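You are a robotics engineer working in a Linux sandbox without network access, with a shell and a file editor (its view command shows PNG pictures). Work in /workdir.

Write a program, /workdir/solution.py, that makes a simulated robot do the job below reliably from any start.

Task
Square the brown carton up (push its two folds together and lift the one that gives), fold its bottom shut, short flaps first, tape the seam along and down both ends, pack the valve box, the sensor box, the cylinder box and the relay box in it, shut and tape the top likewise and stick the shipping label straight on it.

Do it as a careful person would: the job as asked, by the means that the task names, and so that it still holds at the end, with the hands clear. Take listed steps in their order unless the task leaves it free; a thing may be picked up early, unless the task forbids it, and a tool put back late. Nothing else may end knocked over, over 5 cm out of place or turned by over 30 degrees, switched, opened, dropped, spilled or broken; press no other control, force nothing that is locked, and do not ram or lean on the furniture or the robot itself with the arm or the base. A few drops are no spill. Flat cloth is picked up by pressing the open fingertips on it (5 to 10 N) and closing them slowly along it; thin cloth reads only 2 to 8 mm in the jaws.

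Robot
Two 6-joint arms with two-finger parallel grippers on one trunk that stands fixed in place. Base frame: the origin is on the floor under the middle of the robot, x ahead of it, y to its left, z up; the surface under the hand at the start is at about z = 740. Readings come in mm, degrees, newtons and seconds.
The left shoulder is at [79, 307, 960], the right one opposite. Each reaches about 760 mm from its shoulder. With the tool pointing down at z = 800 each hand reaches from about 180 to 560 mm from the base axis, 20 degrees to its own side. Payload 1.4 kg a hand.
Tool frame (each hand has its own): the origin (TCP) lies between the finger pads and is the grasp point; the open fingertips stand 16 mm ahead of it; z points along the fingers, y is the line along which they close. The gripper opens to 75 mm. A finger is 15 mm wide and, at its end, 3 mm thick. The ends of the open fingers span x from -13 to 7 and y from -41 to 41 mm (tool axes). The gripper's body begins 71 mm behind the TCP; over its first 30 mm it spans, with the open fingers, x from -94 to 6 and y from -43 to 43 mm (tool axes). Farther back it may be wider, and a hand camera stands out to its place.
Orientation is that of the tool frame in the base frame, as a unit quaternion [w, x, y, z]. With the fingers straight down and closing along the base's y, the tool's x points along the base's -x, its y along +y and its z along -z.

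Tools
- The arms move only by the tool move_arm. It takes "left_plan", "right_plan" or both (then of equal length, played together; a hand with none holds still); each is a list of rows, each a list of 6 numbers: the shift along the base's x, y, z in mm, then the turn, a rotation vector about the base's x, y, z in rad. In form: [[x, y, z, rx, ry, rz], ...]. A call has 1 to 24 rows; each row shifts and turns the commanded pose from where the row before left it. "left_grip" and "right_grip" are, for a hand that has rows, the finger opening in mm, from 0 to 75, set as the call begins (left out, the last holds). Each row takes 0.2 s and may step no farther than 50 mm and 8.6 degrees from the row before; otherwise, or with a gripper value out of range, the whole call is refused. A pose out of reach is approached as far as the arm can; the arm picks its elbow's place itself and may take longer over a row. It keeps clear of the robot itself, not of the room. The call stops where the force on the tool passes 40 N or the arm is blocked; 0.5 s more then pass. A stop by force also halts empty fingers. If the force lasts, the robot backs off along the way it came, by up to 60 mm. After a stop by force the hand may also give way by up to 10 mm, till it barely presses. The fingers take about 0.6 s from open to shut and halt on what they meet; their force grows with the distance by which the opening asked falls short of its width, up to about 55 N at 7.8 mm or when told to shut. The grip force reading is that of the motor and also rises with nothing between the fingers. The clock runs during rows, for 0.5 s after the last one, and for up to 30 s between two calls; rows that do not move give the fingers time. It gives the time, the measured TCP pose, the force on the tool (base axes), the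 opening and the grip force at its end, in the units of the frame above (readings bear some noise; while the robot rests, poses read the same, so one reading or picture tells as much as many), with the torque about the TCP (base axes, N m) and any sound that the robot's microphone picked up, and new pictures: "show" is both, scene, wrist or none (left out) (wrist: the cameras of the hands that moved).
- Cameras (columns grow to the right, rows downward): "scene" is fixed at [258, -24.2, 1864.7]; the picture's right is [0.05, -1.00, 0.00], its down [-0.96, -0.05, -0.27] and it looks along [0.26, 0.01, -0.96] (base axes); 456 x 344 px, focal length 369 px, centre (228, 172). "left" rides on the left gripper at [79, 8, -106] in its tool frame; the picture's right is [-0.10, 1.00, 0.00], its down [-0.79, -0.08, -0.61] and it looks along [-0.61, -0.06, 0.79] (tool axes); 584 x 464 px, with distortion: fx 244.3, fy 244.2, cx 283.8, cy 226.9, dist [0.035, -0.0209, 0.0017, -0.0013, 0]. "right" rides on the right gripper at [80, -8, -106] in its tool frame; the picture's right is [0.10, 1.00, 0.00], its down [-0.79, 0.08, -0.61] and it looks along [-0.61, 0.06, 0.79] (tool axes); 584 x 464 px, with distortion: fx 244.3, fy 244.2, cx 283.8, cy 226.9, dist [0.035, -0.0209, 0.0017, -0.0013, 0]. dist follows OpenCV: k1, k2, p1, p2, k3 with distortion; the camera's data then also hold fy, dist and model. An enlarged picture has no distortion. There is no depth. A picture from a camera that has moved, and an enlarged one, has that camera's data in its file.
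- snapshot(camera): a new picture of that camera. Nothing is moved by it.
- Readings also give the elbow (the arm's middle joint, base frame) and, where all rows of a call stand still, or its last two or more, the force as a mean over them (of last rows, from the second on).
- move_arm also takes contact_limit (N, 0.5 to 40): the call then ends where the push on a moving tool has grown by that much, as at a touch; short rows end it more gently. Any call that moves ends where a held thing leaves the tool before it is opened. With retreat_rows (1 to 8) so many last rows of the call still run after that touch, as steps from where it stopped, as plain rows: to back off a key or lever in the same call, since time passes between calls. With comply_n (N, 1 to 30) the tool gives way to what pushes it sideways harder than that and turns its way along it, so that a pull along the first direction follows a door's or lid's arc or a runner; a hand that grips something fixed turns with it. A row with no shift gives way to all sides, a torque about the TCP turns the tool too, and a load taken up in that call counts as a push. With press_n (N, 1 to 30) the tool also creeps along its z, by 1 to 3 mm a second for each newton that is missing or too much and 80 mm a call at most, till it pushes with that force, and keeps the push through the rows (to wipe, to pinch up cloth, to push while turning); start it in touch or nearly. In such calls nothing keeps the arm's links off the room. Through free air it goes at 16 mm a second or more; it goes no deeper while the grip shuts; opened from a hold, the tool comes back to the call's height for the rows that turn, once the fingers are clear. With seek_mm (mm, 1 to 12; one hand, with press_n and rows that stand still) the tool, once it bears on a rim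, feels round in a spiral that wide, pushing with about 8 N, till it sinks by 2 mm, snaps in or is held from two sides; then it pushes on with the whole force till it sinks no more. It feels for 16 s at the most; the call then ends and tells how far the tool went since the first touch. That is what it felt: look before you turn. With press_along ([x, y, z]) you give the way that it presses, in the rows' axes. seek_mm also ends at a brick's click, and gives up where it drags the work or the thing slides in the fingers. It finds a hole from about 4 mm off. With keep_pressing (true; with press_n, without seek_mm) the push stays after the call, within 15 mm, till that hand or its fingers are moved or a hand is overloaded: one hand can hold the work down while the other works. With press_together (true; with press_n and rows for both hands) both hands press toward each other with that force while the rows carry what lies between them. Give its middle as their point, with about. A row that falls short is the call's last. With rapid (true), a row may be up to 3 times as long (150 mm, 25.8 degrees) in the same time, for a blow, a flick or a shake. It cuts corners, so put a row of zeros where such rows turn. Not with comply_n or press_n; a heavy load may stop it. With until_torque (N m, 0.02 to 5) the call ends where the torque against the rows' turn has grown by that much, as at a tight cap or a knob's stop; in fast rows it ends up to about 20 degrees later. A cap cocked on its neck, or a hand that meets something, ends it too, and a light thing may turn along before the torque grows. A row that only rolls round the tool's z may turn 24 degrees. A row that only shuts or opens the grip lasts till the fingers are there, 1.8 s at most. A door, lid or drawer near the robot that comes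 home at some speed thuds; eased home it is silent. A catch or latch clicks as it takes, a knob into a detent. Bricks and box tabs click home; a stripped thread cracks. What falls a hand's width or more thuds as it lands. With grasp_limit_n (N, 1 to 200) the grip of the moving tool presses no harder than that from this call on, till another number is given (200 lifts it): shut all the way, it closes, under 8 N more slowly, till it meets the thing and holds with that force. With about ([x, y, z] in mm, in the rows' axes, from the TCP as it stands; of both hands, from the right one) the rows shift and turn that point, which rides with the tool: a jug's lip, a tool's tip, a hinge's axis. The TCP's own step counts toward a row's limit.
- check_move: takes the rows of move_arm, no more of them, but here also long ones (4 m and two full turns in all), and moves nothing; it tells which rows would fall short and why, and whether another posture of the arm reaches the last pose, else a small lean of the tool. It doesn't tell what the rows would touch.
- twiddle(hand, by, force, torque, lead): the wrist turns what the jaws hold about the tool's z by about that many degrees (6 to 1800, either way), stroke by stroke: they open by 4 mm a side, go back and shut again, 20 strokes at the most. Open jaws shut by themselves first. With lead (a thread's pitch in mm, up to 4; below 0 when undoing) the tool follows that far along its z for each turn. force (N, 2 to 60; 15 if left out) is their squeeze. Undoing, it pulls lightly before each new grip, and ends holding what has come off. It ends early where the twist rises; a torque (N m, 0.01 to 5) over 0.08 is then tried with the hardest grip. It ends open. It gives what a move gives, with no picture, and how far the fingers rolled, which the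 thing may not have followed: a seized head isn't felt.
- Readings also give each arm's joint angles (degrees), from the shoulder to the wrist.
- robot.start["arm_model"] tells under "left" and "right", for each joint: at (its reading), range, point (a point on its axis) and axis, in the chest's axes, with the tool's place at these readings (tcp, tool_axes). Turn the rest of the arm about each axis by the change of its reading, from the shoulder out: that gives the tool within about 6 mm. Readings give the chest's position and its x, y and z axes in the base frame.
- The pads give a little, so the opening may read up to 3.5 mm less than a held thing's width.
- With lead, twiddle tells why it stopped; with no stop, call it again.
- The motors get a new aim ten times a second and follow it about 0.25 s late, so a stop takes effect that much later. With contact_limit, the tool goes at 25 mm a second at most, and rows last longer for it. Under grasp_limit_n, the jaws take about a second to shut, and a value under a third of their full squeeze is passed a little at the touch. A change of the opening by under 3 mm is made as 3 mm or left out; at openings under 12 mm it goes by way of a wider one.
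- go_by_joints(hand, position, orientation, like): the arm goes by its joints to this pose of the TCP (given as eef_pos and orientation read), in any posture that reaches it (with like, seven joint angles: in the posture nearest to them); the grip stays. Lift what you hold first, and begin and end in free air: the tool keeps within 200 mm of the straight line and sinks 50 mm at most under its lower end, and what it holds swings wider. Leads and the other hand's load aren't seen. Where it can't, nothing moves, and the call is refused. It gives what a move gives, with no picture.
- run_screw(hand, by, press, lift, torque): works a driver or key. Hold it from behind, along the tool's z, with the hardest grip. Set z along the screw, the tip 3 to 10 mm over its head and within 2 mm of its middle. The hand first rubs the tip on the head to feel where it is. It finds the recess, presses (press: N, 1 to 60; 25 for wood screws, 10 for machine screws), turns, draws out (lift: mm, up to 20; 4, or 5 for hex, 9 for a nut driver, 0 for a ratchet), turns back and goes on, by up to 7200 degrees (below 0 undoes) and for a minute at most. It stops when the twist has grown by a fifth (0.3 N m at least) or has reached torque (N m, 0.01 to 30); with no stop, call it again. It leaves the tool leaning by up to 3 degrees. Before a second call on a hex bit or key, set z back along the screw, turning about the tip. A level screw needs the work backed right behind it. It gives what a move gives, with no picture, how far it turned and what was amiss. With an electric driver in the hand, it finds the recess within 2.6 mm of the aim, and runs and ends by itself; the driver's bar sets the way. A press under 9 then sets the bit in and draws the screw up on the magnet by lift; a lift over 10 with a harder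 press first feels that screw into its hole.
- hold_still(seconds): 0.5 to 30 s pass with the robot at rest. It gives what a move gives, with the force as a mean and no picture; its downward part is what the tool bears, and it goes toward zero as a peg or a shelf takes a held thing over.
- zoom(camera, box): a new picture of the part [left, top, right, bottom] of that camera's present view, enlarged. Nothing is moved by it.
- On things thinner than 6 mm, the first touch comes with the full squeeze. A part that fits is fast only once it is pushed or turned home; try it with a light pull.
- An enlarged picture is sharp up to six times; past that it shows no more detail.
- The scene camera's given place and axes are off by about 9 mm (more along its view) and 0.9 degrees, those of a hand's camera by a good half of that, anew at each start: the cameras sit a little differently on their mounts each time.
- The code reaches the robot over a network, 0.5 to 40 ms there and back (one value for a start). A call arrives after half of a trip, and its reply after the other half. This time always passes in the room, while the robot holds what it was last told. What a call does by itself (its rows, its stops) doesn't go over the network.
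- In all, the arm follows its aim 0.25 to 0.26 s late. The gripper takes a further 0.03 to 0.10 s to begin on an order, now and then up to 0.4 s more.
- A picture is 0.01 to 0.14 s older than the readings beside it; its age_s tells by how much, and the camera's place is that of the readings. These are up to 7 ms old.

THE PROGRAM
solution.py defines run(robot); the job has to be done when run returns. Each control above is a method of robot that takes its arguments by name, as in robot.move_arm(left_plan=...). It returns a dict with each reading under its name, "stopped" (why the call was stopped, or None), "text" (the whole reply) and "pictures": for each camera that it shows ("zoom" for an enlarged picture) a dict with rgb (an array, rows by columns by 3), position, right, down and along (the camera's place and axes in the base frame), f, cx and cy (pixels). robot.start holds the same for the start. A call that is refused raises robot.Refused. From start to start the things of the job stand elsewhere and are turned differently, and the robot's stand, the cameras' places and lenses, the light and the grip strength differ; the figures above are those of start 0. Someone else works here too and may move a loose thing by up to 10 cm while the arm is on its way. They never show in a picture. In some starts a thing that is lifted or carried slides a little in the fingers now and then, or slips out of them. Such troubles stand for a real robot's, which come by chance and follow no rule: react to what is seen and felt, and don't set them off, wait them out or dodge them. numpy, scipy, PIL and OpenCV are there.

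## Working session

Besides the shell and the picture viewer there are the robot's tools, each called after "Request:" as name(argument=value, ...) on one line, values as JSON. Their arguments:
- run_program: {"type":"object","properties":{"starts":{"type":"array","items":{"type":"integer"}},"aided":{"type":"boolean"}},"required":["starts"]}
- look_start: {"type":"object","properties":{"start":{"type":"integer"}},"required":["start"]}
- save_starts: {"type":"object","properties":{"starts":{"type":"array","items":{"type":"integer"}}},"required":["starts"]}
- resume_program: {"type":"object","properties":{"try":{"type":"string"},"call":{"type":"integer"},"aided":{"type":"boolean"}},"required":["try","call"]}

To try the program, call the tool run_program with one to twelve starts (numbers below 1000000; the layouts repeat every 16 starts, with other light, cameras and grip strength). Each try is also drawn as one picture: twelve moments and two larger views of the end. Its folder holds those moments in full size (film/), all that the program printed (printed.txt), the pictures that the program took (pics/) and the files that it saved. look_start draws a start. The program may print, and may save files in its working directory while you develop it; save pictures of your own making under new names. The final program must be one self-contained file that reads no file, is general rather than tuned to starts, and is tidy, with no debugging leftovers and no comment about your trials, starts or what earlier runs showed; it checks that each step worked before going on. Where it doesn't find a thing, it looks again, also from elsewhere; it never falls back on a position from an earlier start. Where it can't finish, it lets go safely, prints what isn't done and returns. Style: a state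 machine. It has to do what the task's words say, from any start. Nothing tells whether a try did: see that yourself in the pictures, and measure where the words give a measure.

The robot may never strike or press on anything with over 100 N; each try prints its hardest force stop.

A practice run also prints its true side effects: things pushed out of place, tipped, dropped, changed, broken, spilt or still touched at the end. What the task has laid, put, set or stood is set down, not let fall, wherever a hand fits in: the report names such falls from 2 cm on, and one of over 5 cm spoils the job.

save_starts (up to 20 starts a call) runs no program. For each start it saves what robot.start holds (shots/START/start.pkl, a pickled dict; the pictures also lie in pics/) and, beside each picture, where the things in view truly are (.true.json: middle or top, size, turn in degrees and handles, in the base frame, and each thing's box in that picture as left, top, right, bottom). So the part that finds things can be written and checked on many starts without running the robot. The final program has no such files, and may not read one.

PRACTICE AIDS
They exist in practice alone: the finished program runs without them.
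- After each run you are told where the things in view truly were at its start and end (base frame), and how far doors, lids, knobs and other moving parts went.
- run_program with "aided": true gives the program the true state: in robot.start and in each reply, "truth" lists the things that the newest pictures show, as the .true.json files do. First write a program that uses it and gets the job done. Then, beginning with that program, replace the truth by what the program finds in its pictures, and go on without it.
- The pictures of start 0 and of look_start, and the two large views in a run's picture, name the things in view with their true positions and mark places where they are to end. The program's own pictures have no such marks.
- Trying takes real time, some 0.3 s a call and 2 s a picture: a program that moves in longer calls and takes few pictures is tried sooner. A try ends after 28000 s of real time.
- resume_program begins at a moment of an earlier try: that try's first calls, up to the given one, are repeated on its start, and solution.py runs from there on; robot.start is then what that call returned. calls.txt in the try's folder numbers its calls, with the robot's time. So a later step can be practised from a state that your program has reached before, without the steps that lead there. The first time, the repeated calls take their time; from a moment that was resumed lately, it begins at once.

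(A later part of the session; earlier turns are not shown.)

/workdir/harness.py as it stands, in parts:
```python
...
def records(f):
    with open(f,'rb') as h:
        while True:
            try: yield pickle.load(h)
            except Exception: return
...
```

```bash
cd /workdir && W=210 ./ctx 106_start75 8 32 1
```

```text
 [489] tape t746 R lag[0 3 3] F[-1 0 0] g21.8 roller goal[171 0 -50] true[173 0 -57] | (441,-158,792) y129 roll0 sq87 lb99 rb90 fb91 bb89 lt100 rt101 ft90 bt90
 [490] tape t748 L lag[0 2 6] F[0 1 0] g29.5 
 [491] tape t752 L lag[-1 4 1] F[-1 0 -2] g29.5 
 [492] !move_arm: heard: snap
 [492] tape t753 R lag[0 -1 3] F[-1 -1 0] g21.8 roller goal[196 0 45] true[203 -3 38] | (441,-158,792) y129 roll0 sq87 lb99 rb93 fb91 bb89 lt100 rt101 ft90 bt90
== [492] check_tape t753 wall855 pics116
 [495] !move_arm: heard: thud | stopped in row 13 (right hand): the held thing left the tool; the commanded pose is now the measured one
 [495] set_down t768 R lag[0 0 0] F[0 -1 -6] g0.0 | ?
!! check_tape: the arm was stopped (stopped in row 13 (right hand): the held thing left the tool; the commanded pose is now the measured one)
 [496] back_off t769 L lag[0 2 2] F[0 0 0] g29.5 R lag[-9 -2 -15] F[0 -1 -4] g0.0 
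 [498] let_go t770 R lag[-1 0 -7] F[0 0 -1] g30.0 
 refuted tape gun 4/165
 search tape gun 0.32 None
 [503] look lr cpu1.2 carton (439,-157,792) y128 roll0 sq87 lb99 rb93 fb91 bb89 lt94 rt93 ft88 bt91 err ? 415/418;
 [504] park t776 L lag[-1 2 2] F[0 0 0] g29.5 R lag[-2 -1 1] F[0 0 -1] g30.0 
 search tape gun 0.32 None
 reconsider tape gun 0.24 same 
 refuted tape gun 40/180
 search tape gun 0.32 None
 [507] look cpu1.1 tape gun (464,-627,769) y19 MISSING err ? 0/0;
 [508] seek t781 R lag[-1 4 1] F[0 0 0] g30.0 | (441,-158,792) y129 roll0 sq87 lb99 rb93 fb91 bb89 lt94 rt101 ft88 bt91
 [509] seek t782 R lag[-1 4 1] F[0 1 0] g74.9 
 search tape gun 0.32 None
 reconsider tape gun 0.12 same 
 refuted tape gun 39/334
 search tape gun 0.32 None
 [512] look r cpu2.6 tape gun (451,-639,769) y19 MISSING err [-132.4 17.4 -20] [-5 9 0.4] 0/0;
 [513] seek t789 L lag[1 -2 2] F[0 0 1] g29.5 R lag[-2 -2 0] F[-1 0 -2] g74.9 | (441,-158,793) y129 roll0 sq87 lb99 rb93 fb90 bb89 lt100 rt93 ft90 bt90
 [514] seek t790 L lag[0 -3 2] F[0 0 1] g74.9 
 search tape gun 0.32 None
 reconsider tape gun 0.24 same 
 refuted tape gun 41/181
 search tape gun 0.32 None
 [517] look l cpu2.0 tape gun (454,-638,769) y19 MISSING err ? 0/0;
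 [518] seek t796 L lag[0 2 0] F[0 0 -1] g74.9 R lag[1 1 2] F[0 0 1] g74.9 | (441,-158,792) y129 roll0 sq87 lb99 rb93 fb91 bb89 lt100 rt101 ft90 bt90
 search tape gun 0.32 None
 reconsider tape gun 0.20 same 
 refuted tape gun 26/203
 search tape gun 0.32 None
 [521] look r cpu2.6 tape gun (443,-654,769) y19 MISSING err ? 0/0;
 [522] park t803 R lag[0 1 0] F[0 0 0] g74.9 | ?
```

View /workdir/runs/106_start75/film.png

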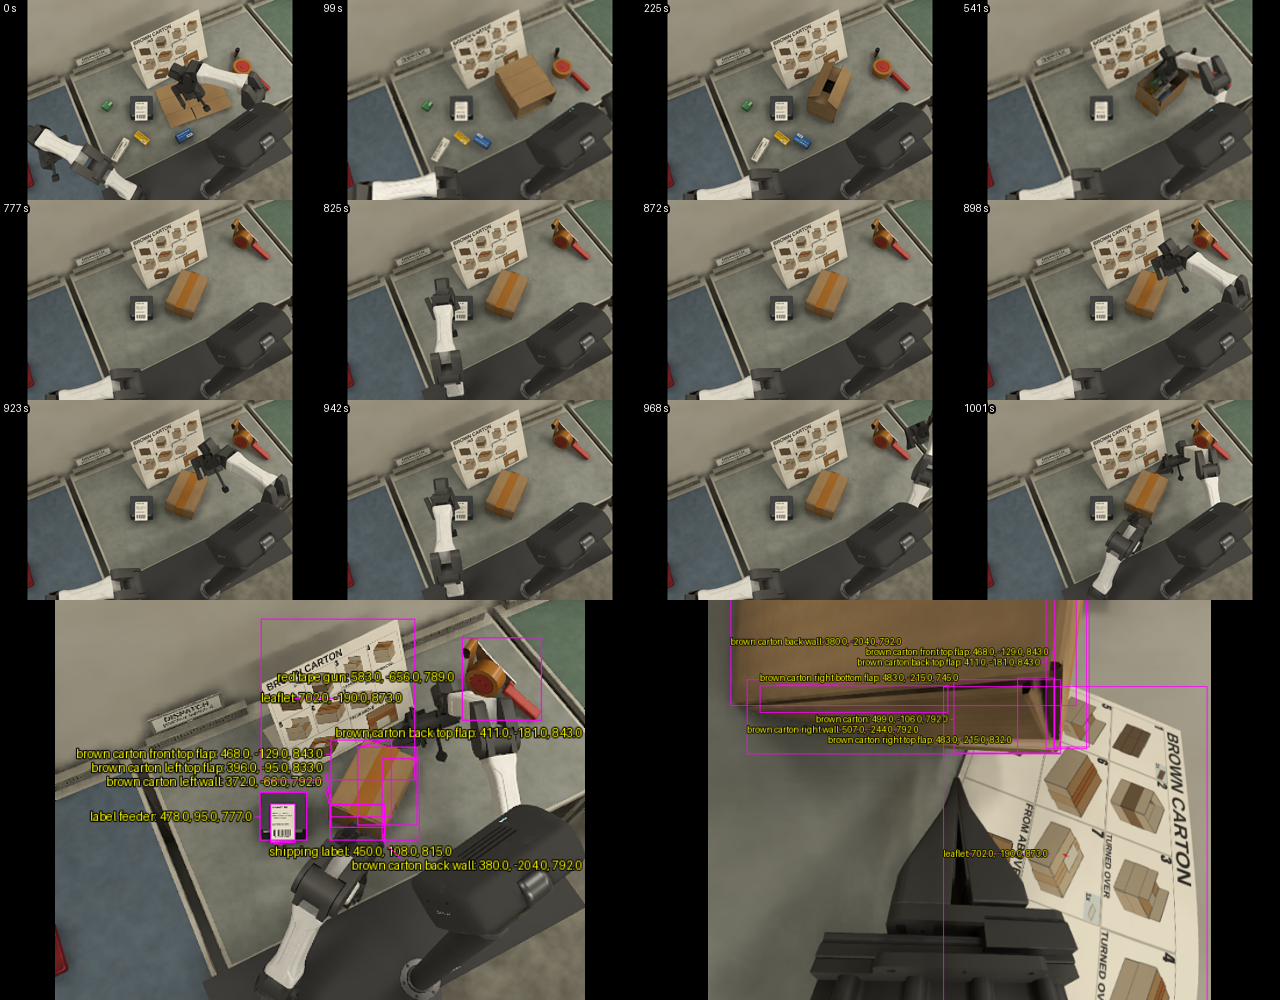

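```bash
cd /workdir && sed -n '1,/^class Carton/p' src/c_things.py; sed -n '/^class Gun/,/^class Feeder/p' src/c_things.py; ./py - <<'EOF'
import sys; sys.path[:0]=['/workdir','/workdir/src']
from harness import *
seen=set()
for k,n,d in records('runs/106_start75/rec.pkl'):
    if k=='seen' and n>490 and 'red tape gun' in d['truth']:
        print(n,d['truth']['red tape gun']); break
EOF
ls runs/106_start75/pics | tail -50 | head -22
```

```text
from b_arms import *
# ---------------------------------------------------------------- the things

HALF_LENGTH, HALF_WIDTH, HALF_HEIGHT, BOARD, FLAP = 110.0, 75.0, 52.4, 3.4, 76.2
HINGE = {"left": 47.2, "right": 47.2, "front": 50.6, "back": 50.6}
TOP, BOTTOM = 1, -1
SHORT, LONG = ("left", "right"), ("front", "back")
SPRUNG = {SHORT: 58.0, LONG: 48.0}  # the angle to which a folded flap springs back
FLAPS = list(itertools.product(HINGE, (TOP, BOTTOM)))
BOXES = {"valve box": ("blue", 85, 45, 36), "sensor box": ("yellow", 80, 36, 28),
         "cylinder box": ("white", 125, 34, 32), "relay box": ("green", 50, 40, 34)}
ROLLER, ROLLER_RADIUS = vec(141, -50, 0), 12.5
LABEL = vec(52, 32, 0.2)
CHEST = ("chest", pose(vec(0, 0, 680)), vec(155, 450, 200))
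BY_CHEST = (*CHEST[:2], CHEST[2] + 18 * AHEAD)  # the robot keeps its fingers out of this
MAST = ("mast", pose(vec(-45, 0, 1200)), vec(45, 45, 320))


class Part(NamedTuple):
    """A block, or a drum round its z."""
    name: str
    colour: str
    pose: np.ndarray
    half: np.ndarray
    drum: bool = False


class Thing:
    """What is known of a thing: its pose, the angles of its moving parts and, in a hand, its pose in the tool frame."""
    name, balance, height = "", ZERO, 0.0
    range_x, grain, turns = (180, 820), 8.0, range(-180, 180, 8)  # where and how finely it is searched for
    stands_out_to, hollow = np.inf, 0.0
    swivel, flop = 8.0, 1.0  # by how many degrees it may turn between the fingers, and bend across them
    slides = 14 * UP, 14 * AHEAD, -14 * AHEAD
    sheet = False  # the camera of the hand that holds a sheet sees only its edge

    def __init__(self):
        self.T, self.angles = None, np.zeros(0)
        self.hand, self.grasp = None, None
        self.dropped, self.perch = False, 0.0  # the height of what it has fallen on
        self.home, self.borrowed = None, False

    @property
    def p(self):
        return self.T[:3, 3]

    @property
    def yaw(self):
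        return heading(self.T[:3, 0])

    @property
    def at_home(self):
        return self.home is not None and span(self.T, self.home, 40, 25) < 1

    @property
    def place(self):
        """Where it is put back if it is taken now."""
        return self.home if self.at_home else self.T

    def borrow(self):
        """Notes where it belongs, unless it has been taken from there already."""
        if not self.borrowed:
            self.home, self.borrowed = self.place, True

    def at(self, T):
        twin = copy.copy(self)
        twin.T, twin.angles = T, self.angles.copy()
        return twin

    def become(self, twin):
        vars(self).update(vars(twin))

    def bent(self, changes):
        twin = self.at(self.T)
        twin.angles += changes
        return twin

    def play(self):
        """How far its angles may be from what is believed."""
        return self.angles

    def shapes(self):
        """How it may look by now, each led by a cost."""
        return [(0, self)]

    def slipped(self):
        """How else it may sit in the fingers by now, each led by a cost."""
        for shift, notches in itertools.product((ZERO, *self.slides), range(-2, 3)):
            twin = self.at(self.T)
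            twin.grasp = turned(shifted(self.grasp, shift), notches * rad(self.swivel) * LEFTWARD, TIP)
            yield 0.02 * (abs(notches) + shift.any()), twin

    def at_rest(self):
        """Its pose, set level on the table; of one not yet found, across the middle of the table."""
        xy, yaw = ((450, -100), np.pi / 2) if self.T is None else (self.p[:2], self.yaw)
        return pose(vec(*xy, TABLE + self.perch + self.height), rz(yaw))

    def parts(self):
        raise NotImplementedError

    def blocks(self):
        return [(f"{self.name} {part.name}", self.T @ part.pose, part.half) for part in self.parts()]

    def balls(self):
        """Its shape in its own frame, as balls (x, y, z, radius)."""
        found = []
        for part in self.parts():
            radius = max(part.half.min(), 12)
            rows = [np.linspace(-1, 1, len(fractions(h / radius - 0.2))) * max(h - radius, 0) for h in part.half]
            found += [[*p, 1.15 * radius] for p in apply(part.pose, list(itertools.product(*rows)))]
        return np.array(found)


class Carton(Thing):
class Gun(Thing):
    """x runs from the handle to the roller; it lies with z up."""
    name, squeeze, weight, width, balance = "tape gun", 200, 4.2, 24.0, vec(15, 0, 0)
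    height = 29.0

    def parts(self):
        roll, roller = ("brown", "brown") if self.hand else ("orange", "dark")  # held up, the roll gleams and tape covers the roller
        return [Part("roll", roll, pose(vec(37, 9.5, 0)), vec(53, 53, 24), True),
                Part("hub", "red", pose(vec(37, 9.5, 24)), vec(37, 37, 0.5), True),
                Part("handle", "red", pose(vec(-89, -17, 0)), vec(63, 10.5, 14.5)),
                Part("roller", roller, pose(ROLLER), vec(ROLLER_RADIUS, ROLLER_RADIUS, 26), True),
                Part("blade", "", pose(vec(112, -28, 0)), vec(20, 9, 27))]

    def holds(self):
        return [vec(-64, -17, -6), vec(-85, -17, -6)]


class Feeder(Thing):
503 {'name': 'red tape gun', 'centre': [583.0, -656.0, 789.0], 'size': [307.0, 125.0, 58.0], 'yaw': 29.0, 'tilt': 90, 'foot_top_z': [676.0, 903.0], 'handles': [[501.0, -701.0, 772.0]]}
650_scene.json
650_scene.png
651_scene.json
651_scene.png
654_scene.json
654_scene.png
655_right.json
655_right.png
658_scene.json
658_scene.png
659_left.json
659_left.png
662_scene.json
662_scene.png
663_right.json
663_right.png
668_scene.json
668_scene.png
669_left.json
669_left.png
670_right.json
670_right.png
```

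```bash
cd /workdir && sed -n '1,200p' src/f_eyes.py
```

```text
from e_strokes import *
# ---------------------------------------------------------------- pictures

# A colour's range of hue (degrees) and its least saturation; brown takes in the tape's orange.
HUES = {"brown": (15, 46, 0.22), "orange": (20, 42, 0.5), "yellow": (36, 62, 0.2), "red": (-20, 14, 0.35),
        "green": (95, 160, 0.13), "blue": (200, 240, 0.1)}
COLOURS = [*HUES, "white", "pale", "dark", ""]
WARM = COLOURS.index("orange")  # the colours up to this one do not show against each other
ARM_GROUPS = [range(0, 9), range(9, 18), range(18, 27), range(27, 31), (26, 31, 32), range(32, 38), range(36, 40), range(38, 43)]
HIDDEN = -1
USUAL_GREY = vec(140, 140, 133)


def sample(image, pixels, *layer, order=1, outside=0):
    return ndimage.map_coordinates(image, np.broadcast_arrays(*layer, pixels[..., 1], pixels[..., 0]), order=order, cval=outside)


def circle(n):
    return np.array([[np.cos(a), np.sin(a)] for a in 2 * np.pi * fractions(n)])


@functools.cache
def wireframe(half, drum):
    """Points along a part's edges, each with the normals of the two faces that meet there."""
    ring = circle(24) if drum else itertools.product((-1, 1), repeat=2)
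    hull, rows = ConvexHull([vec(*xy, z) * half for xy in ring for z in (-1, 1)]), []
    for (face, k), neighbour in np.ndenumerate(hull.neighbors):
        a, b = hull.equations[[face, neighbour], :3]
        p, q = hull.points[np.delete(hull.simplices[face], k)]
        if face < neighbour and a @ b < 0.999 and norm(q - p) > 2:
            steps = fractions(norm(q - p) / 7)
            rows += [[p + t * (q - p), a, b] for t in steps - steps[0] / 2]
    return hull.points, *np.array(rows).transpose(1, 0, 2)


class Rim(NamedTuple):
    """Points of an outline: their part and colour, their place and the way out, in the room and in the picture."""
    part: np.ndarray
    colour: np.ndarray
    point: np.ndarray
    out: np.ndarray
    pixel: np.ndarray
    normal: np.ndarray
    scale: np.ndarray


class View:
    """A picture freed of distortion, with a map for each colour."""

    def __init__(self, camera, picture, arms, world, greys):
        self.camera = camera
        self.joints = {hand: (arms.angles(hand), arms.opening(hand)) for hand in SIDE}
        self.f = vec(picture["f"], picture.get("fy", picture["f"]))
        self.centre = vec(picture["cx"], picture["cy"]) - 0.5
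        self.T = frame(picture["position"], picture["along"], x=vec(*picture["right"]))
        rgb = picture["rgb"].astype(np.float32) + 8
        if "dist" in picture:
            rgb = cv2.undistort(rgb, np.vstack([np.column_stack([np.diag(self.f), self.centre]), UP]), vec(*picture["dist"]))
        self.blank = ndimage.binary_dilation(rgb[..., 1] < 8, iterations=3, border_value=1)
        greys[camera] = self.table_grey(rgb, world, greys.get(camera, USUAL_GREY))
        self.rgb = np.float32(rgb / greys[camera])
        hue, saturation, self.light = cv2.split(cv2.cvtColor(cv2.GaussianBlur(self.rgb, (0, 0), 0.6), cv2.COLOR_RGB2HSV))
        maps = {"pale": (self.light > 0.5) & (saturation < 0.17), "dark": (self.light < 0.68) & (saturation < 0.3)}
        maps["white"] = np.clip((self.light - 1.04) / 0.28, 0, 1.3) * maps["pale"]
        for colour, (low, high, least) in HUES.items():
            maps[colour] = ((hue - low) % 360 < high - low) & (saturation > least)
        maps["blue"] &= saturation * np.maximum(self.light, 0.57) > 0.17  # glare makes it pale
        for colour in ("yellow", "green", "blue"):
            maps[colour] = np.maximum(maps[colour], 0.5 * maps["white"])
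        lettering = np.ones((2 * round(self.f[0] / (70 if camera in SIDE else 330)) + 1,) * 2)
        self.maps = np.array([cv2.morphologyEx(np.float32(maps[colour]), cv2.MORPH_CLOSE, lettering) for colour in COLOURS[:-1]])

    def table_grey(self, rgb, world, before):
        """The colour of the bare table in this picture; if too little of it shows, it has the tint of all that looks grey."""
        everything = rgb[::8, ::8].reshape(-1, 3) / before
        everything = np.vstack([np.ones(3), everything[np.ptp(everything, axis=1) < 0.3 * everything[:, 1]]])
        grey = before * np.median(everything / everything[:, 1:2], axis=0)
        covered = np.zeros(rgb.shape[:2], np.uint8)
        for _, T, half in (block for thing in world.known() for block in thing.blocks()):
            self.paint(covered, apply(T, wireframe(tuple(half + 6), False)[0]), 1)
        pixels = self.project(np.array([[x, y, TABLE] for x in range(380, 600, 12) for y in np.arange(-700, max(world.left - 20, 190), 12)]))[0]
        table = sample(rgb.transpose(2, 0, 1) * (1 - covered), pixels[:, None], np.arange(3), order=0) / grey
        table = table[(table[:, 1] > 0.67) & (np.ptp(table, axis=1) < 0.2 * table[:, 1])]
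        return grey * np.median(table, axis=0) if len(table) > 60 else grey

    def project(self, points):
        """Their pixels and depths."""
        local = (points - self.T[:3, 3]) @ self.T[:3, :3]
        return local[..., :2] / np.maximum(local[..., 2:], 1) * self.f + self.centre, local[..., 2]

    def paint(self, canvas, points, value, radii=None):
        """Fills the outline of these points, or of balls round them."""
        pixels, depths = self.project(points)
        ahead = depths > (15 if radii is None else radii + 12)
        if radii is not None:
            pixels = pixels[:, None] + circle(8) * (radii * self.f[0] / np.maximum(depths, 1))[:, None, None]
        if ahead.any():
            cv2.fillConvexPoly(canvas, cv2.convexHull(np.int32(16 * pixels[ahead].reshape(-1, 2))), int(value), shift=4)

    def hidden(self, offsets, blocks=()):
        """Where the picture shows nothing, the robot or one of these blocks."""
        canvas = np.zeros(self.blank.shape, np.uint8)
        for _, T, half in (CHEST, *blocks):
            self.paint(canvas, apply(T, wireframe(tuple(half), False)[1]), 1)
        for hand, (q, opening) in self.joints.items():
            balls = arm_balls(hand, q + offsets[hand], opening)
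            for group in ARM_GROUPS[:3 if hand == self.camera else None]:
                self.paint(canvas, balls[group, :3], 1, balls[group, 3] + (1 if hand == self.camera else 5))
        return (canvas > 0) | self.blank | (cv2.dilate(canvas, np.ones((61, 61))) * self.maps[-1] * (self.camera in SIDE) > 0)

    def outlines(self, things, hidden):
        """The part of each thing's outline that should show."""
        canvas, eye, rims = np.full(hidden.shape, len(COLOURS), np.int16), self.T[:3, 3], {}
        for number, thing in enumerate(sorted(things, key=lambda t: -norm(t.p - eye)), 1):
            rows = []
            for k, part in sorted(enumerate(thing.parts()), key=lambda p: -norm(apply(thing.T, p[1].pose[:3, 3]) - eye)):
                T, colour = thing.T @ part.pose, COLOURS.index(part.colour)
                corners, points, a, b = wireframe(tuple(part.half), part.drum)
                self.paint(canvas, apply(T, np.vstack([corners, points])), 16 * number + max(colour, WARM))
                rays = points - apply(inv(T), eye)
                on = ((rays * a).sum(1) * (rays * b).sum(1) < 0) & bool(part.colour)
                out = np.abs((rays * b).sum(1))[on, None] * a[on] + np.abs((rays * a).sum(1))[on, None] * b[on]
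                rows.append((np.full(len(out), k), np.full(len(out), colour), apply(T, points[on]), out @ T[:3, :3].T))
            rims[thing] = number, self.rim(*map(np.concatenate, zip(*rows)))
        canvas[hidden] = HIDDEN
        for thing, (number, rim) in rims.items():
            inside, outside = (sample(canvas, rim.pixel + d * rim.normal, order=0, outside=HIDDEN) for d in (-2.5, 2.5))
            own = np.maximum(rim.colour, WARM)
            shows = (inside == 16 * number + own) & (outside % 16 != own) & (outside != HIDDEN)
            shows &= (rim.scale > 0) & (rim.point[:, 2] < TABLE + thing.stands_out_to) & (not thing.sheet or thing.hand != self.camera)
            rims[thing] = Rim(*(column[shows] for column in rim))
        return rims

    def rim(self, part, colour, point, out):
        out = out / norm(out, axis=1, keepdims=True)
        pixel, depth = self.project(point)
        normal = out @ self.T[:3, :2]
        length = norm(normal, axis=1)
        return Rim(part, colour, point, out, pixel, normal / length[:, None], self.f[0] / depth / length)

    def misses(self, rim, reach):
        """How many pixels farther out than each point its colour ends; nan where it does not within reach."""
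        steps = np.arange(-int(reach.max()) - 3, int(reach.max()) + 4)
        profiles = sample(self.maps, rim.pixel[:, None] + steps[:, None] * rim.normal[:, None], rim.colour[:, None])
        drops = ndimage.correlate1d(profiles, vec(1, 1, 1, 0, -1, -1, -1) / 3) * (np.abs(steps) <= reach[:, None])
        best = (drops * (1 - 0.25 * (steps / reach[:, None]) ** 2)).argmax(1)
        across = rim.pixel[:, None] + (steps[best, None] + np.arange(-3, 4))[..., None] * rim.normal[:, None]
        changes = (np.diff(sample(self.rgb.transpose(2, 0, 1), across[:, :, None], np.arange(3)), axis=1) ** 2).sum(2) + 1e-9
        return np.where(drops.max(1) > 0.4, steps[best] + changes @ np.arange(-2.5, 3) / changes.sum(1), np.nan)

    def matches(self, thing, places, hidden):
        """The best of the places in each region for each shape and turn of the thing, led by how well it fits."""
        maps, eye = np.where(hidden, np.nan, self.maps), self.T[:3, 3]
        far = ndimage.distance_transform_edt(~(maps[COLOURS.index(thing.parts()[0].colour)] > 0.7))
        pixels, depths = self.project(places)
        places = places[sample(far, pixels, order=0, outside=1e4) * np.abs(depths) / self.f[0] < 2 * thing.grain + thing.hollow]
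        regions = np.round((places - thing.p) / max(0.3 * (eye[2] - TABLE), 140)) @ (1, 100, 0)
        for region in (places[regions == number] for number in np.unique(regions)):
            middle, centred = region.mean(0), copy.copy(self)
            centred.T, centred.f = frame(eye, middle - eye, x=AHEAD), vec(0.6, 0.6) * norm(middle - eye)
            centred.centre = vec(*hidden.shape[::-1]) / 2
            for (cost, shape), turn in itertools.product(thing.shapes(), thing.turns):
                twin = shape.at(pose(middle + (shape.p - middle) * UP, rz(rad(turn)) @ shape.T[:3, :3]))
                rim = centred.outlines([twin], np.zeros_like(hidden))[twin]
                rim = Rim(*(column[::len(column) // 50 + 1] for column in rim))
                points = (region - middle)[:, None] + rim.point
                inside, outside = (sample(maps, self.project(points + d * rim.out)[0], rim.colour, order=0, outside=np.nan)
                                   for d in np.outer((-1, 1), thing.grain * np.resize((0.6, 1.2), len(rim.part)))[..., None])
                scores = np.nan_to_num(inside - outside - 0.2).sum(1) / max(len(rim.part), 1) - cost
                yield scores.max(), twin.at(shifted(twin.T, region[scores.argmax()] - middle))

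    def find_fingertips(self, tool):
        """The fingertips that stand out in a hand's own picture: their places on the tool and their pixels."""
        tips = {side: vec(7, side * (self.joints[self.camera][1] / 2 + 1.5), 16) for side in (1, -1)}
        pixels = {side: self.project(apply(tool, tip))[0] for side, tip in tips.items()}
        drawn, found = np.full(self.light.shape, 255, np.uint8), []
        for side, pixel in pixels.items():
            wedge = np.array([[-1.5, 0.7], [1.5, 0.7], [13, 18], [-5, 18]]) * (side, 1) * self.f / 244
            cv2.fillConvexPoly(drawn, np.int32(16 * (pixel + wedge)), 0, cv2.LINE_AA, 4)
        for side, (u, v) in ((side, np.int32(pixel)) for side, pixel in pixels.items()):
            match = cv2.matchTemplate(np.minimum(self.light[v - 34:v + 35, u - 34:u + 35], 0.9), np.float32(drawn[v - 10:v + 11, u - 10:u + 11]), cv2.TM_CCOEFF_NORMED)
            _, likeness, _, place = cv2.minMaxLoc(match)
            if likeness > 0.88:
                found.append((tips[side], pixels[side] + place - 24))
        return found


# ---------------------------------------------------------------- finding things

def own_twists(T):
    """How a body moves (shift of the origin, turn) when it shifts along and turns about its own axes."""
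    R = T[:3, :3]
    return np.block([[R, np.cross(T[:3, 3], R.T).T], [np.zeros((3, 3)), R]])


def nudged(T, step):
    return T @ pose(step[:3], rot(step[3:]))


class Eyes:
```

```bash
cd /workdir && ls runs/106_start75/pics | grep png | sed -n '115,135p' | tr '\n' ' '; cat pm.py
```

```text
508_right.png 519_zoom.png 520_right.png 523_zoom.png 524_left.png 545_scene.png 546_left.png 547_right.png 551_scene.png 555_scene.png 556_right.png 560_scene.png 561_left.png 564_scene.png 565_right.png 567_scene.png 568_scene.png 571_zoom.png 572_left.png 573_right.png 575_scene.png import sys
from PIL import Image, ImageDraw
run=sys.argv[1]; cols=int(sys.argv[2]); names=sys.argv[3:]
ims=[]
for n in names:
    im=Image.open(f'runs/{run}/pics/{n}.png').convert('RGB')
    im=im.resize((480,int(480*im.height/im.width)))
    ImageDraw.Draw(im).text((4,4),n,fill=(255,255,0))
    ims.append(im)
H=max(i.height for i in ims); rows=(len(ims)+cols-1)//cols
o=Image.new('RGB',(480*cols,H*rows))
for k,im in enumerate(ims): o.paste(im,(480*(k%cols),H*(k//cols)))
o.save('v/a.png')
```

```bash
cd /workdir && ./py pm.py 106_start75 3 555_scene 556_right 565_right
```

```text
(no output)
```

View /workdir/v/a.png

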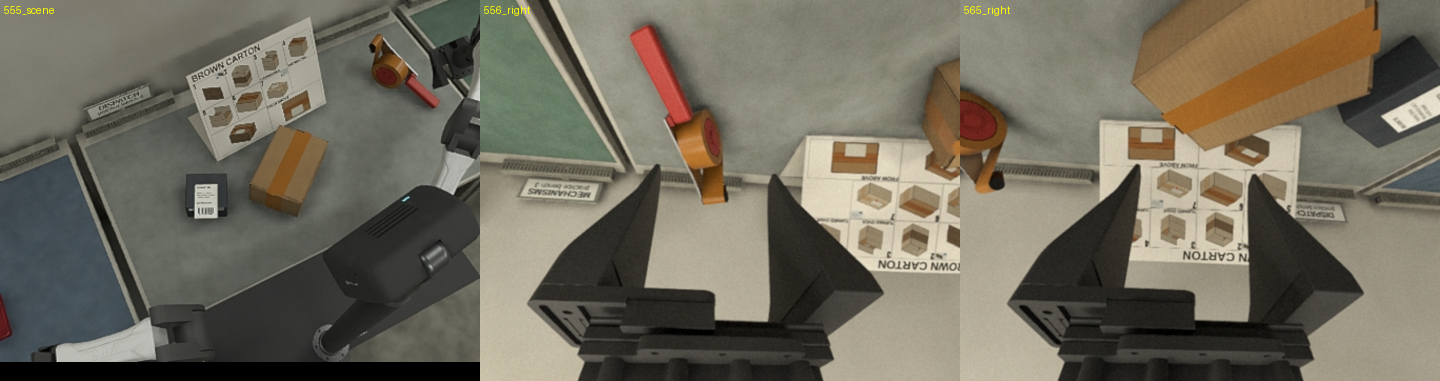

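```bash
cd /workdir && n=0; for d in runs/0[89]*_* runs/1*_*; do if [ -f $d/calls.txt ] && [ $(wc -l < $d/calls.txt) -gt 400 ]; then n=$((n+1)); grep -aH "^\(fetch_gun\|tape\|check_tape\|return_gun\)" $d/printed.txt | cut -c6-130; fi; done; echo $n long runs
```

```text
082_start1/printed.txt:tape: the flaps do not shut
084_start11/printed.txt:fetch_gun: the arm was stopped (stopped in row 4 (right hand): the held thing left the tool; the comm
085_start6/printed.txt:tape: the arm was stopped (stopped in row 4 (left hand): the arm was blocked (hand on something outsid
085_start6/printed.txt:tape: the arm was stopped (stopped in row 4 (left hand): the arm was blocked (hand on something outsid
085_start7/printed.txt:tape: the arm was stopped (stopped in row 4 (left hand): the arm was blocked (hand on something outsid
085_start7/printed.txt:tape: the arm was stopped (stopped in row 4 (left hand): the arm was blocked (hand on something outsid
087_start15/printed.txt:tape: the arm was stopped (stopped in row 6 (left hand): the arm was blocked (hand on something outsi
087_start15/printed.txt:tape: the arm was stopped (out of reach)
087_start15/printed.txt:tape: the arm was stopped (stopped in row 12 (left hand): the arm was blocked (hand on something outs
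087_start15/printed.txt:tape: the arm was stopped (stopped in row 6 (left hand): the arm was blocked (hand on something outsi
087_start15/printed.txt:tape: the arm was stopped (out of reach)
087_start5/printed.txt:tape: the arm was stopped (stopped in row 6 (left hand): the arm was blocked (hand on something outsid
087_start5/printed.txt:tape: the arm was stopped (stopped in row 12 (left hand): the arm was blocked (hand on something outsi
087_start5/printed.txt:tape: the arm was stopped (stopped in row 12 (left hand): the arm was blocked (hand on something outsi
087_start5/printed.txt:tape: the arm was stopped (stopped in row 12 (left hand): the arm was blocked (hand on something outsi
090_start16/printed.txt:tape: the arm was stopped (out of reach)
090_start18/printed.txt:tape: the arm was stopped (stopped in row 5 (left hand): the arm was blocked (hand on something outsi
090_start18/printed.txt:tape: the arm was stopped (out of reach)
090_start19/printed.txt:fetch_gun: the arm was stopped (stopped in row 3 (right hand): the held thing left the tool; the comm
090_start19/printed.txt:check_tape: the arm was stopped (stopped in row 2 (right hand): the force on the tool passed its limi
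090_start20/printed.txt:tape: the arm was stopped (stopped in row 11 (left hand): the arm was blocked (hand on something outs
090_start20/printed.txt:tape: the arm was stopped (stopped in row 11 (left hand): the arm was blocked (hand on something outs
090_start20/printed.txt:tape: the arm was stopped (stopped in row 11 (left hand): the arm was blocked (hand on something outs
090_start20/printed.txt:tape: the arm was stopped (stopped in row 11 (left hand): the arm was blocked (hand on something outs
090_start31/printed.txt:check_tape: the arm was stopped (stopped in row 24 (right hand): the arm was blocked; the commanded p
090_start31/printed.txt:check_tape: the arm was stopped (stopped in row 2 (right hand): the arm was blocked; the commanded po
091_start16/printed.txt:tape: the arm was stopped (out of reach)
091_start16/printed.txt:tape: no clear route for the arm
091_start26/printed.txt:tape: the tape gun has slid in the fingers
091_start26/printed.txt:tape: the tape gun has slid in the fingers
095_start36/printed.txt:fetch_gun: the arm was stopped (stopped in row 5 (right hand): the held thing left the tool; the comm
095_start36/printed.txt:fetch_gun: the arm was stopped (stopped in row 3 (right hand): the held thing left the tool; the comm
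097_start53/printed.txt:tape: the tape gun has slid in the fingers
103_start71/printed.txt:tape: the arm was stopped (stopped in row 9 (right hand): the held thing left the tool; the commanded
103_start80/printed.txt:check_tape: the arm was stopped (stopped in row 24 (right hand): the held thing left the tool; the co
103_start80/printed.txt:fetch_gun: no clear way to take the tape gun
103_start80/printed.txt:fetch_gun: no clear way to take the tape gun
103_start80/printed.txt:fetch_gun: no clear way to take the tape gun
103_start80/printed.txt:fetch_gun: no clear way to take the tape gun
103_start80/printed.txt:fetch_gun: no clear way to take the tape gun
106_start72/printed.txt:fetch_gun: the arm was stopped (stopped in row 4 (right hand): the held thing left the tool; the comm
106_start75/printed.txt:check_tape: the arm was stopped (stopped in row 13 (right hand): the held thing left the tool; the co
106_start75/printed.txt:return_gun: cannot find the tape gun
106_start75/printed.txt:return_gun: cannot find the tape gun
106_start75/printed.txt:return_gun: cannot find the tape gun
99 long runs
```

```bash
cd /workdir && W=230 ./ctx 106_start76 22 26 1
```

```text
 [380] push t568 R lag[-1 0 1] F[0 -1 -2] g0.0 L lag[-1 0 -2] F[0 0 0] g0.0 N4.3 got102 lever56 | (430,-245,792) y117 roll0 sq87 lb90 rb90 fb90 bb90 lt63 rt102
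 [381] push t569 R lag[-1 1 1] F[0 -1 -2] g0.0 L lag[-1 0 -2] F[0 0 0] g0.0 N4.5 got111 lever56 | (430,-245,792) y117 roll0 sq87 lb90 rb90 fb90 bb90 lt63 rt109
 [382] push t569 R lag[-1 3 4] F[0 -1 -3] g0.0 L lag[-1 0 -2] F[0 0 0] g0.0 N4.6 got114 lever54 | (430,-245,792) y117 roll0 sq87 lb90 rb90 fb90 bb90 lt63 rt112
 [383] fold t572 R lag[-1 -3 -1] F[0 -1 2] g0.0 L lag[3 1 5] F[-2 4 5] g0.0 | (430,-245,792) y117 roll0 sq87 lb90 rb94 fb90 bb90 lt63 rt58
== [383] crease t572 wall580 pics95
 [384] approach t575 L lag[-2 3 -2] F[-1 2 -6] g0.0 R lag[2 0 0] F[0 0 0] g0.0 
 [387] look r cpu0.5 carton (430,-235,792) y117 roll0 sq88 lb96 rb94 fb90 bb91 lt62 rt58 err [0.4 9.6 0.1] [-0.1 0 -0.8] 405/409;
 [388] nudge t579 R lag[2 -3 -8] F[1 0 -8] g0.0 | (434,-252,792) y117 roll0 sq87 lb90 rb94 fb90 bb90 lt63 rt82
 [389] nudge t580 R lag[5 -11 -8] F[1 -2 -6] g0.0 | (445,-271,792) y117 roll0 sq87 lb90 rb94 fb90 bb90 lt63 rt84
 [390] nudge t583 R lag[3 -5 1] F[0 -1 2] g0.0 | (445,-271,792) y117 roll0 sq87 lb90 rb94 fb90 bb90 lt63 rt58
 [391] grip t584 R lag[2 -3 0] F[0 -1 1] g75.0 
 refuted feeder 26/55
 search feeder 0.19 None
 [394] look r cpu0.7 carton (445,-263,792) y116 roll0 sq88 lb96 rb94 fb90 bb91 lt61 rt58 err [-0.1 8.7 0.2] [0 -0.1 -0.8] 380/383;
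 packed valve box True [-10 31 -78] true [2 38 -77] y-3 tilt90
== [394] crease t585 wall596 pics99
 [395] approach t588 R lag[1 -1 0] F[0 0 0] g66.0 | (445,-271,792) y117 roll0 sq87 lb90 rb90 fb90 bb90 lt63 rt58
 [398] look r cpu0.4 carton (445,-262,792) y116 roll0 sq88 lb96 rb94 fb90 bb91 lt60 rt58 err [0.2 9.2 -0.1] [0.1 -0.1 -0.6] 409/414;
 [399] crease t592 R lag[-2 5 -9] F[0 1 -5] g66.1 | (445,-271,792) y117 roll0 sq87 lb90 rb90 fb90 bb90 lt126 rt58
 [400] grip t594 R lag[-4 7 -9] F[-1 1 -6] g39.2 | (441,-266,792) y116 roll0 sq87 lb90 rb90 fb90 bb90 lt128 rt58
 [401] !move_arm: right hand out of reach, approached as far as the arm can: row 1 (row 1: the arm can't take that pose from this posture; short by 0.0 mm and 3.0 degrees)
 [401] grip t595 R lag[0 0 0] F[0 0 0] g60.1 | (443,-270,792) y116 roll0 sq87 lb90 rb90 fb90 bb90 lt122 rt58
!! crease: the arm was stopped (out of reach)
 [402] back_off t596 L lag[1 0 -1] F[0 0 -1] g0.0 R lag[0 -3 3] F[0 -1 -1] g60.3 | (443,-270,792) y116 roll0 sq87 lb90 rb90 fb90 bb90 lt124 rt58
 [404] back_off t598 R lag[7 -8 14] F[0 -2 6] g60.1 | (439,-266,792) y115 roll0 sq87 lb90 rb90 fb90 bb90 lt72 rt58
 [409] look lr cpu0.6 carton (439,-258,792) y114 roll0 sq88 lb96 rb94 fb90 bb91 lt59 rt58 err [-0.3 7.8 0.2] [0 0.1 -0.7] 459/460;
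 [410] park t604 L lag[-1 -1 0] F[0 0 -1] g0.0 R lag[3 2 4] F[1 1 5] g60.1 | ?
 [413] look cpu0.2 tape gun (514,-640,769) y16 err ? 124/142;
 [414] look cpu0.2 carton (439,-257,792) y114 roll0 sq88 lb96 rb94 fb90 bb91 lt59 rt58 err ? 284/285;
 [415] approach t610 L lag[0 -1 1] F[0 -1 0] g0.0 R lag[-2 1 0] F[0 0 0] g0.0 | (439,-266,792) y115 roll0 sq87 lb90 rb90 fb90 bb91 lt72 rt58
 [416] approach t611 L lag[1 0 2] F[0 0 0] g50.0 
 [420] look lr cpu0.6 carton (438,-258,792) y114 roll0 sq88 lb96 rb94 fb90 bb91 lt59 rt58 ft-3 err [-1.2 8.4 -0.6] [-0.5 0.3 -0.6] 247/258;
 [421] carry t614 L lag[2 4 -5] F[4 -7 -1] g49.9 R lag[1 -2 1] F[-3 6 0] g0.0 | (439,-266,792) y114 roll0 sq87 lb90 rb94 fb90 bb90 lt72 rt58
 [422] carry t617 L lag[1 -5 7] F[-1 1 0] g50.0 R lag[0 -1 -1] F[-1 0 0] g0.0 | (439,-244,792) y118 roll0 sq87 lb90 rb94 fb90 bb90 lt72 rt58
 [426] look lr cpu0.6 carton (437,-237,792) y117 roll0 sq87 lb96 rb94 fb90 bb91 lt63 rt57 ft-3 err [-1.5 7.7 -0.6] [-0.3 0.3 -0.8] 236/248;
== [426] crease t618 wall643 pics112
 [427] approach t622 L lag[-1 1 -5] F[0 1 -5] g50.0 | (439,-244,792) y118 roll0 sq87 lb90 rb90 fb90 bb90 lt72 rt58
 [428] approach t625 R lag[1 -1 2] F[0 0 1] g0.0 
 [429] approach t627 R lag[1 -1 2] F[0 0 1] g65.9 
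 [432] look r cpu0.4 carton (439,-236,792) y117 roll0 sq88 lb96 rb94 fb90 bb91 lt62 rt57 err [0.4 8.7 0.1] [0.2 -0.2 -0.6] 396/402;
 [433] crease t631 R lag[-2 4 -9] F[0 1 -5] g66.0 | (439,-244,792) y118 roll0 sq87 lb90 rb90 fb90 bb90 lt126 rt58
 [434] grip t632 R lag[-3 5 -9] F[-1 1 -6] g38.6 | (433,-238,792) y116 roll0 sq87 lb90 rb90 fb90 bb90 lt128 rt58
 [435] grip t634 R lag[-3 7 -10] F[-1 1 -7] g59.6 | (435,-241,792) y116 roll0 sq87 lb90 rb90 fb90 bb90 lt122 rt58
 [436] crease t635 R lag[0 3 -1] F[0 0 0] g59.6 | (435,-241,792) y116 roll0 sq87 lb90 rb90 fb90 bb90 lt75 rt58
!! crease: the left flap was not pinched flat
 [437] back_off t636 L lag[0 0 0] F[0 0 0] g50.0 R lag[0 1 -1] F[0 0 0] g59.6 
 [439] back_off t638 R lag[1 1 -1] F[0 0 -1] g59.6 
 [444] look lr cpu0.6 carton (434,-232,792) y116 roll0 sq88 lb96 rb94 fb90 bb91 lt62 rt57 err [-0.1 8.7 0.1] [0.1 0 -0.5] 514/528;
 [445] park t644 L lag[0 0 3] F[0 -1 3] g50.0 R lag[-1 0 -1] F[0 0 -2] g59.6 | ?
```

```bash
cd /workdir && grep -a -n "packed \|== .*pack\|pack t\|let_go" runs/106_start76/log.txt | cut -c1-200 | sed 's/  */ /g' | head -60; W=200 ./ctx 106_start76 0 75 2 | grep -v "back_off\|park\|approach" | cut -c1-190
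```

```text
29: [20] let_go t40 R lag[-1. 1. -1.] F[-0. -0. 1.] g53.7 
39: [32] let_go t60 L lag[ 1. -0. 1.] F[-0. 0. 1.] g64.8 
196: [207] let_go t326 R lag[2. 0. 2.] F[-0. 1. -1.] g41.8 
219:== [238] pack t361 wall357 pics61
229: [253] pack t392 R lag[ 3. -3. 1.] F[ 0. -1. 3.] g44.8 | (432,-242,792) y119 roll0 sq87 lb96 rb92 fb90 bb90
230: [254] pack t393 R lag[ 1. -1. -2.] F[ 0. -0. -1.] g44.8 | (432,-242,792) y119 roll0 sq87 lb90 rb92 fb90 bb90
231: [255] let_go t394 R lag[ 1. -0. 2.] F[-0. -0. 0.] g54.8 | (429,-246,792) y117 roll0 sq87 lb90 rb92 fb90 bb90
232: [256] pack t397 R lag[ 1. -1. 2.] F[ 0. -0. 2.] g54.8 | (428,-247,792) y117 roll0 sq87 lb96 rb92 fb90 bb90
235: packed valve box True [ 14. 15. -78.] true [ 4. 20. -81.] y1 tilt3
236:== [260] pack t399 wall390 pics67
246: [273] let_go t423 L lag[ 0. -1. -0.] F[-0. 0. 0.] g55.9 
248:== [274] pack t424 wall413 pics69
257: [289] pack t450 R lag[ 1. -1. -1.] F[ 0. -0. -0.] g35.6 | (428,-247,792) y117 roll0 sq87 lb90 rb92 fb90 bb90
258: [290] pack t453 R lag[-0. -1. -2.] F[-0. -0. 1.] g35.6 | (427,-247,792) y117 roll0 sq87 lb90 rb92 fb90 bb90
259: [291] let_go t454 R lag[ 2. -1. 0.] F[-0. -0. 1.] g45.6 | (428,-246,792) y117 roll-0 sq87 lb90 rb90 fb90 bb90
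260: [292] pack t457 R lag[ 2. -3. 0.] F[-0. -1. 3.] g45.6 | (428,-246,792) y117 roll-0 sq87 lb96 rb94 fb90 bb90
263: packed sensor box True [ 1. -44. -82.] true [ -9. -41. -83.] y1 tilt0
264:== [296] pack t459 wall454 pics75
272: [308] pack t477 R lag[ 3. -1. 1.] F[-0. -1. 2.] g33.7 | (428,-246,792) y117 roll-0 sq87 lb90 rb90 fb90 bb90
273: [309] pack t479 R lag[-17. -9. -19.] F[-0. -1. -6.] g33.7 
274: [310] pack t481 R lag[-20. -11. -18.] F[-0. -1. -8.] g33.8 
275: [311] pack t484 R lag[-1. -2. -1.] F[-0. -0. 1.] g33.7 | (428,-246,792) y117 roll0 sq87 lb90 rb90 fb90 bb90
276: [312] let_go t484 R lag[-1. -2. -0.] F[-0. -1. 1.] g43.7 
277: [313] pack t487 R lag[-1. -1. -2.] F[ 0. -0. -0.] g43.7 | (428,-246,792) y117 roll0 sq87 lb96 rb94 fb90 bb90
280: packed cylinder box True [-14. -5. -80.] true [-24. -0. -82.] y2 tilt0
281:== [317] pack t489 wall489 pics81
291: [329] let_go t506 L lag[-1. -0. -1.] F[-0. -0. -2.] g59.5 
293:== [330] pack t507 wall505 pics83
302: [344] pack t532 R lag[ 1. -2. 1.] F[-0. -1. 1.] g39.5 | (428,-246,792) y117 roll0 sq87 lb90 rb90 fb90 bb90
303: [345] pack t533 R lag[-1. -3. -1.] F[-0. -1. 1.] g39.5 | (428,-247,792) y117 roll0 sq87 lb90 rb90 fb90 bb90
304: [346] let_go t534 R lag[ 1. -3. 1.] F[-0. -1. 2.] g49.5 | (430,-245,792) y117 roll-0 sq87 lb90 rb90 fb90 bb90
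305: [347] pack t537 R lag[-1. -0. -1.] F[-0. 0. -0.] g49.5 | (430,-245,792) y117 roll-0 sq87 lb96 rb94 fb90 bb90
308: packed relay box True [ 6. -45. -51.] true [ -6. -38. -53.] y0 tilt0
309:== [351] pack t539 wall540 pics89
347: packed valve box True [-10. 31. -78.] true [ 2. 38. -77.] y-3 tilt90
397: packed relay box True [ -3. -43. -51.] true [-11. -38. -53.] y2 tilt0
!! crease: the left flap was not pinched flat
 [444] look lr cpu0.6 carton (434,-232,792) y116 roll0 sq88 lb96 rb94 fb90 bb91 lt62 rt57 err [-0.1 8.7 0.1] [0.1 0 -0.5] 514/528;
 [448] look cpu0.2 tape gun (514,-640,769) y16 err ? 124/142;
 [449] look cpu0.2 carton (435,-232,792) y116 roll0 sq88 lb96 rb94 fb90 bb91 lt62 rt57 err ? 285/286;
 [454] look lr cpu0.7 carton (433,-232,792) y116 roll0 sq88 lb96 rb94 fb90 bb91 lt61 rt56 ft-2 err [-1.1 8.6 -0.6] [-0.4 0.2 -0.7] 244/258;
 [455] carry t653 L lag[-4 1 -3] F[0 -4 1] g50.0 R lag[2 -1 0] F[-3 7 0] g0.0 | (434,-240,792) y116 roll0 sq87 lb90 rb90 fb90 bb90 lt75 rt58
 [456] carry t656 L lag[0 -5 6] F[0 -1 0] g50.0 R lag[0 1 -1] F[1 0 0] g0.0 
 [460] look lr cpu0.7 carton (433,-232,792) y115 roll0 sq87 lb96 rb94 fb90 bb91 lt60 rt56 ft-3 err [-1.1 7.7 -0.3] [-0.4 0.1 -1] 238/250;
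== [460] crease t657 wall691 pics125
 [464] look r cpu0.5 carton (434,-231,792) y115 roll0 sq88 lb96 rb94 fb90 bb91 lt58 rt56 err [0.4 9.4 0] [-0.1 -0.2 -0.8] 404/406;
 [465] nudge t666 R lag[5 0 1] F[0 0 -5] g0.0 | (436,-244,792) y116 roll0 sq87 lb90 rb94 fb90 bb90 lt75 rt72
 [466] nudge t667 R lag[3 0 1] F[0 0 -5] g0.0 | (450,-266,792) y115 roll0 sq87 lb90 rb94 fb90 bb90 lt75 rt74
 [467] nudge t669 R lag[1 0 -1] F[0 0 -1] g0.0 | (449,-266,792) y115 roll0 sq87 lb90 rb94 fb90 bb91 lt75 rt58
 [468] grip t670 R lag[1 0 -1] F[0 0 -1] g74.8 
 [471] look r cpu0.3 carton (449,-257,792) y114 roll0 sq88 lb96 rb94 fb90 bb91 lt57 rt56 err [0 9 0.1] [0 0.1 -0.5] 404/404;
 packed relay box True [-3 -43 -51] true [-11 -38 -53] y2 tilt0
== [471] crease t672 wall709 pics129
 [475] look r cpu0.4 carton (450,-257,792) y115 roll0 sq88 lb96 rb94 fb90 bb91 lt57 rt55 err [0 9.2 0] [0.1 0.1 -0.4] 415/418;
 [476] crease t678 R lag[-2 7 -7] F[0 1 -4] g65.9 | (449,-266,792) y115 roll0 sq87 lb90 rb90 fb90 bb90 lt126 rt58
 [477] grip t679 R lag[-3 9 -7] F[-1 2 -5] g40.6 | (445,-260,792) y114 roll0 sq87 lb90 rb90 fb90 bb90 lt128 rt58
 [478] grip t681 R lag[-3 11 -8] F[-1 2 -7] g59.6 | (446,-263,792) y114 roll0 sq87 lb90 rb90 fb90 bb90 lt123 rt58
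 [479] crease t682 R lag[-1 4 0] F[0 1 0] g59.6 | (446,-263,792) y114 roll0 sq87 lb90 rb90 fb90 bb90 lt76 rt58
!! crease: the left flap was not pinched flat
 [487] look lr cpu0.5 carton (446,-255,792) y114 roll0 sq88 lb96 rb94 fb90 bb91 lt56 rt55 err [-0.1 8.3 0.2] [0.1 0 -0.5] 524/531;
 [491] look cpu0.2 tape gun (514,-640,769) y16 err ? 124/142;
 [492] look cpu0.2 carton (446,-255,792) y113 roll0 sq87 lb96 rb94 fb90 bb91 lt56 rt55 err ? 289/291;
 [497] look lr cpu0.5 carton (445,-255,792) y113 roll0 sq88 lb96 rb94 fb90 bb91 lt56 rt55 ft-3 err [-1.6 7.8 0] [-0.2 0 -1] 257/267;
 [498] carry t700 L lag[-1 3 -6] F[2 -5 1] g50.0 R lag[1 -2 0] F[-2 6 0] g0.0 | (446,-263,792) y114 roll0 sq87 lb90 rb94 fb90 bb90 lt76 rt58
 [499] carry t702 L lag[1 -4 5] F[0 0 0] g50.0 R lag[-2 -1 -2] F[0 0 0] g0.0 | (437,-243,792) y118 roll0 sq87 lb90 rb94 fb90 bb90 lt76 rt58
 [503] look lr cpu0.6 carton (436,-236,792) y116 roll0 sq87 lb96 rb94 fb90 bb91 lt55 rt55 ft-3 err [-1.6 7.6 -0.2] [-0.3 0.2 -1.3] 240/251;
== [503] crease t704 wall753 pics142
 [509] look r cpu0.3 carton (438,-235,793) y117 roll0 sq87 lb96 rb94 fb90 bb91 lt54 rt54 err [0.3 8.3 0.2] [0.1 -0.1 -0.9] 395/401;
 [510] crease t716 R lag[-1 4 -5] F[0 1 -3] g66.0 | (437,-243,792) y118 roll0 sq87 lb90 rb90 fb90 bb90 lt129 rt58
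 [511] grip t717 R lag[0 -1 -5] F[0 0 -3] g6.8 | (436,-246,792) y115 roll0 sq87 lb90 rb90 fb90 bb90 lt172 rt58
 [513] grip t721 R lag[0 1 -5] F[0 0 -3] g60.0 | (436,-246,792) y115 roll0 sq87 lb90 rb90 fb90 bb90 lt136 rt58
 [514] crease t723 R lag[1 3 -1] F[0 1 0] g60.0 | (436,-246,792) y115 roll0 sq87 lb90 rb90 fb90 bb90 lt100 rt58
== [514] crease t723 wall777 pics144
 [519] look r cpu0.4 carton (436,-237,793) y115 roll0 sq88 lb96 rb94 fb90 bb91 lt94 rt53 err [0 8.5 0.6] [0.2 0 -0.4] 351/355;
 [521] crease t730 R lag[3 -2 -8] F[0 -1 -4] g66.0 | (436,-246,792) y115 roll0 sq87 lb90 rb94 fb90 bb90 lt100 rt126
 [522] grip t732 R lag[3 -1 -8] F[0 0 -3] g25.1 | (439,-249,792) y114 roll0 sq87 lb90 rb94 fb90 bb90 lt100 rt142
 [523] grip t732 R lag[3 0 -7] F[1 0 -3] g60.1 | (439,-249,792) y114 roll0 sq87 lb90 rb94 fb90 bb90 lt100 rt127
 [524] crease t734 R lag[2 -3 3] F[0 0 1] g60.1 | (439,-249,792) y114 roll0 sq87 lb90 rb94 fb90 bb90 lt100 rt74
!! crease: the right flap was not pinched flat
 [532] look lr cpu0.6 carton (439,-240,793) y114 roll0 sq87 lb96 rb94 fb90 bb91 lt93 rt53 err [-0.6 9 0.4] [0.1 -0.1 -0.6] 443/452;
 [536] look cpu0.2 tape gun (514,-640,769) y16 err ? 124/142;
 [537] look cpu0.2 carton (439,-240,792) y114 roll0 sq88 lb96 rb94 fb90 bb91 lt93 rt53 err ? 288/289;
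 [542] look lr cpu0.5 carton (438,-240,792) y113 roll0 sq88 lb96 rb94 fb90 bb91 lt92 rt55 ft-2 err [-1.3 8.4 -0.3] [-0.3 0.1 -0.8] 256/261;
 [543] carry t751 L lag[-3 2 -5] F[1 -5 1] g50.0 R lag[2 -2 1] F[-3 6 0] g0.0 | (438,-248,792) y114 roll0 sq87 lb90 rb94 fb90 bb90 lt100 rt74
 [544] carry t754 L lag[0 -3 4] F[-1 0 1] g50.0 R lag[1 -2 -1] F[-1 0 0] g0.0 | (432,-243,792) y117 roll0 sq87 lb90 rb94 fb90 bb90 lt100 rt74
 [548] look lr cpu0.6 carton (431,-235,792) y116 roll0 sq87 lb96 rb94 fb90 bb91 lt91 rt55 ft-3 err [-1.5 7.9 -0.1] [-0.2 0.2 -1.2] 239/249;
== [548] crease t755 wall819 pics157
== [548] end t755 wall819 pics157
```

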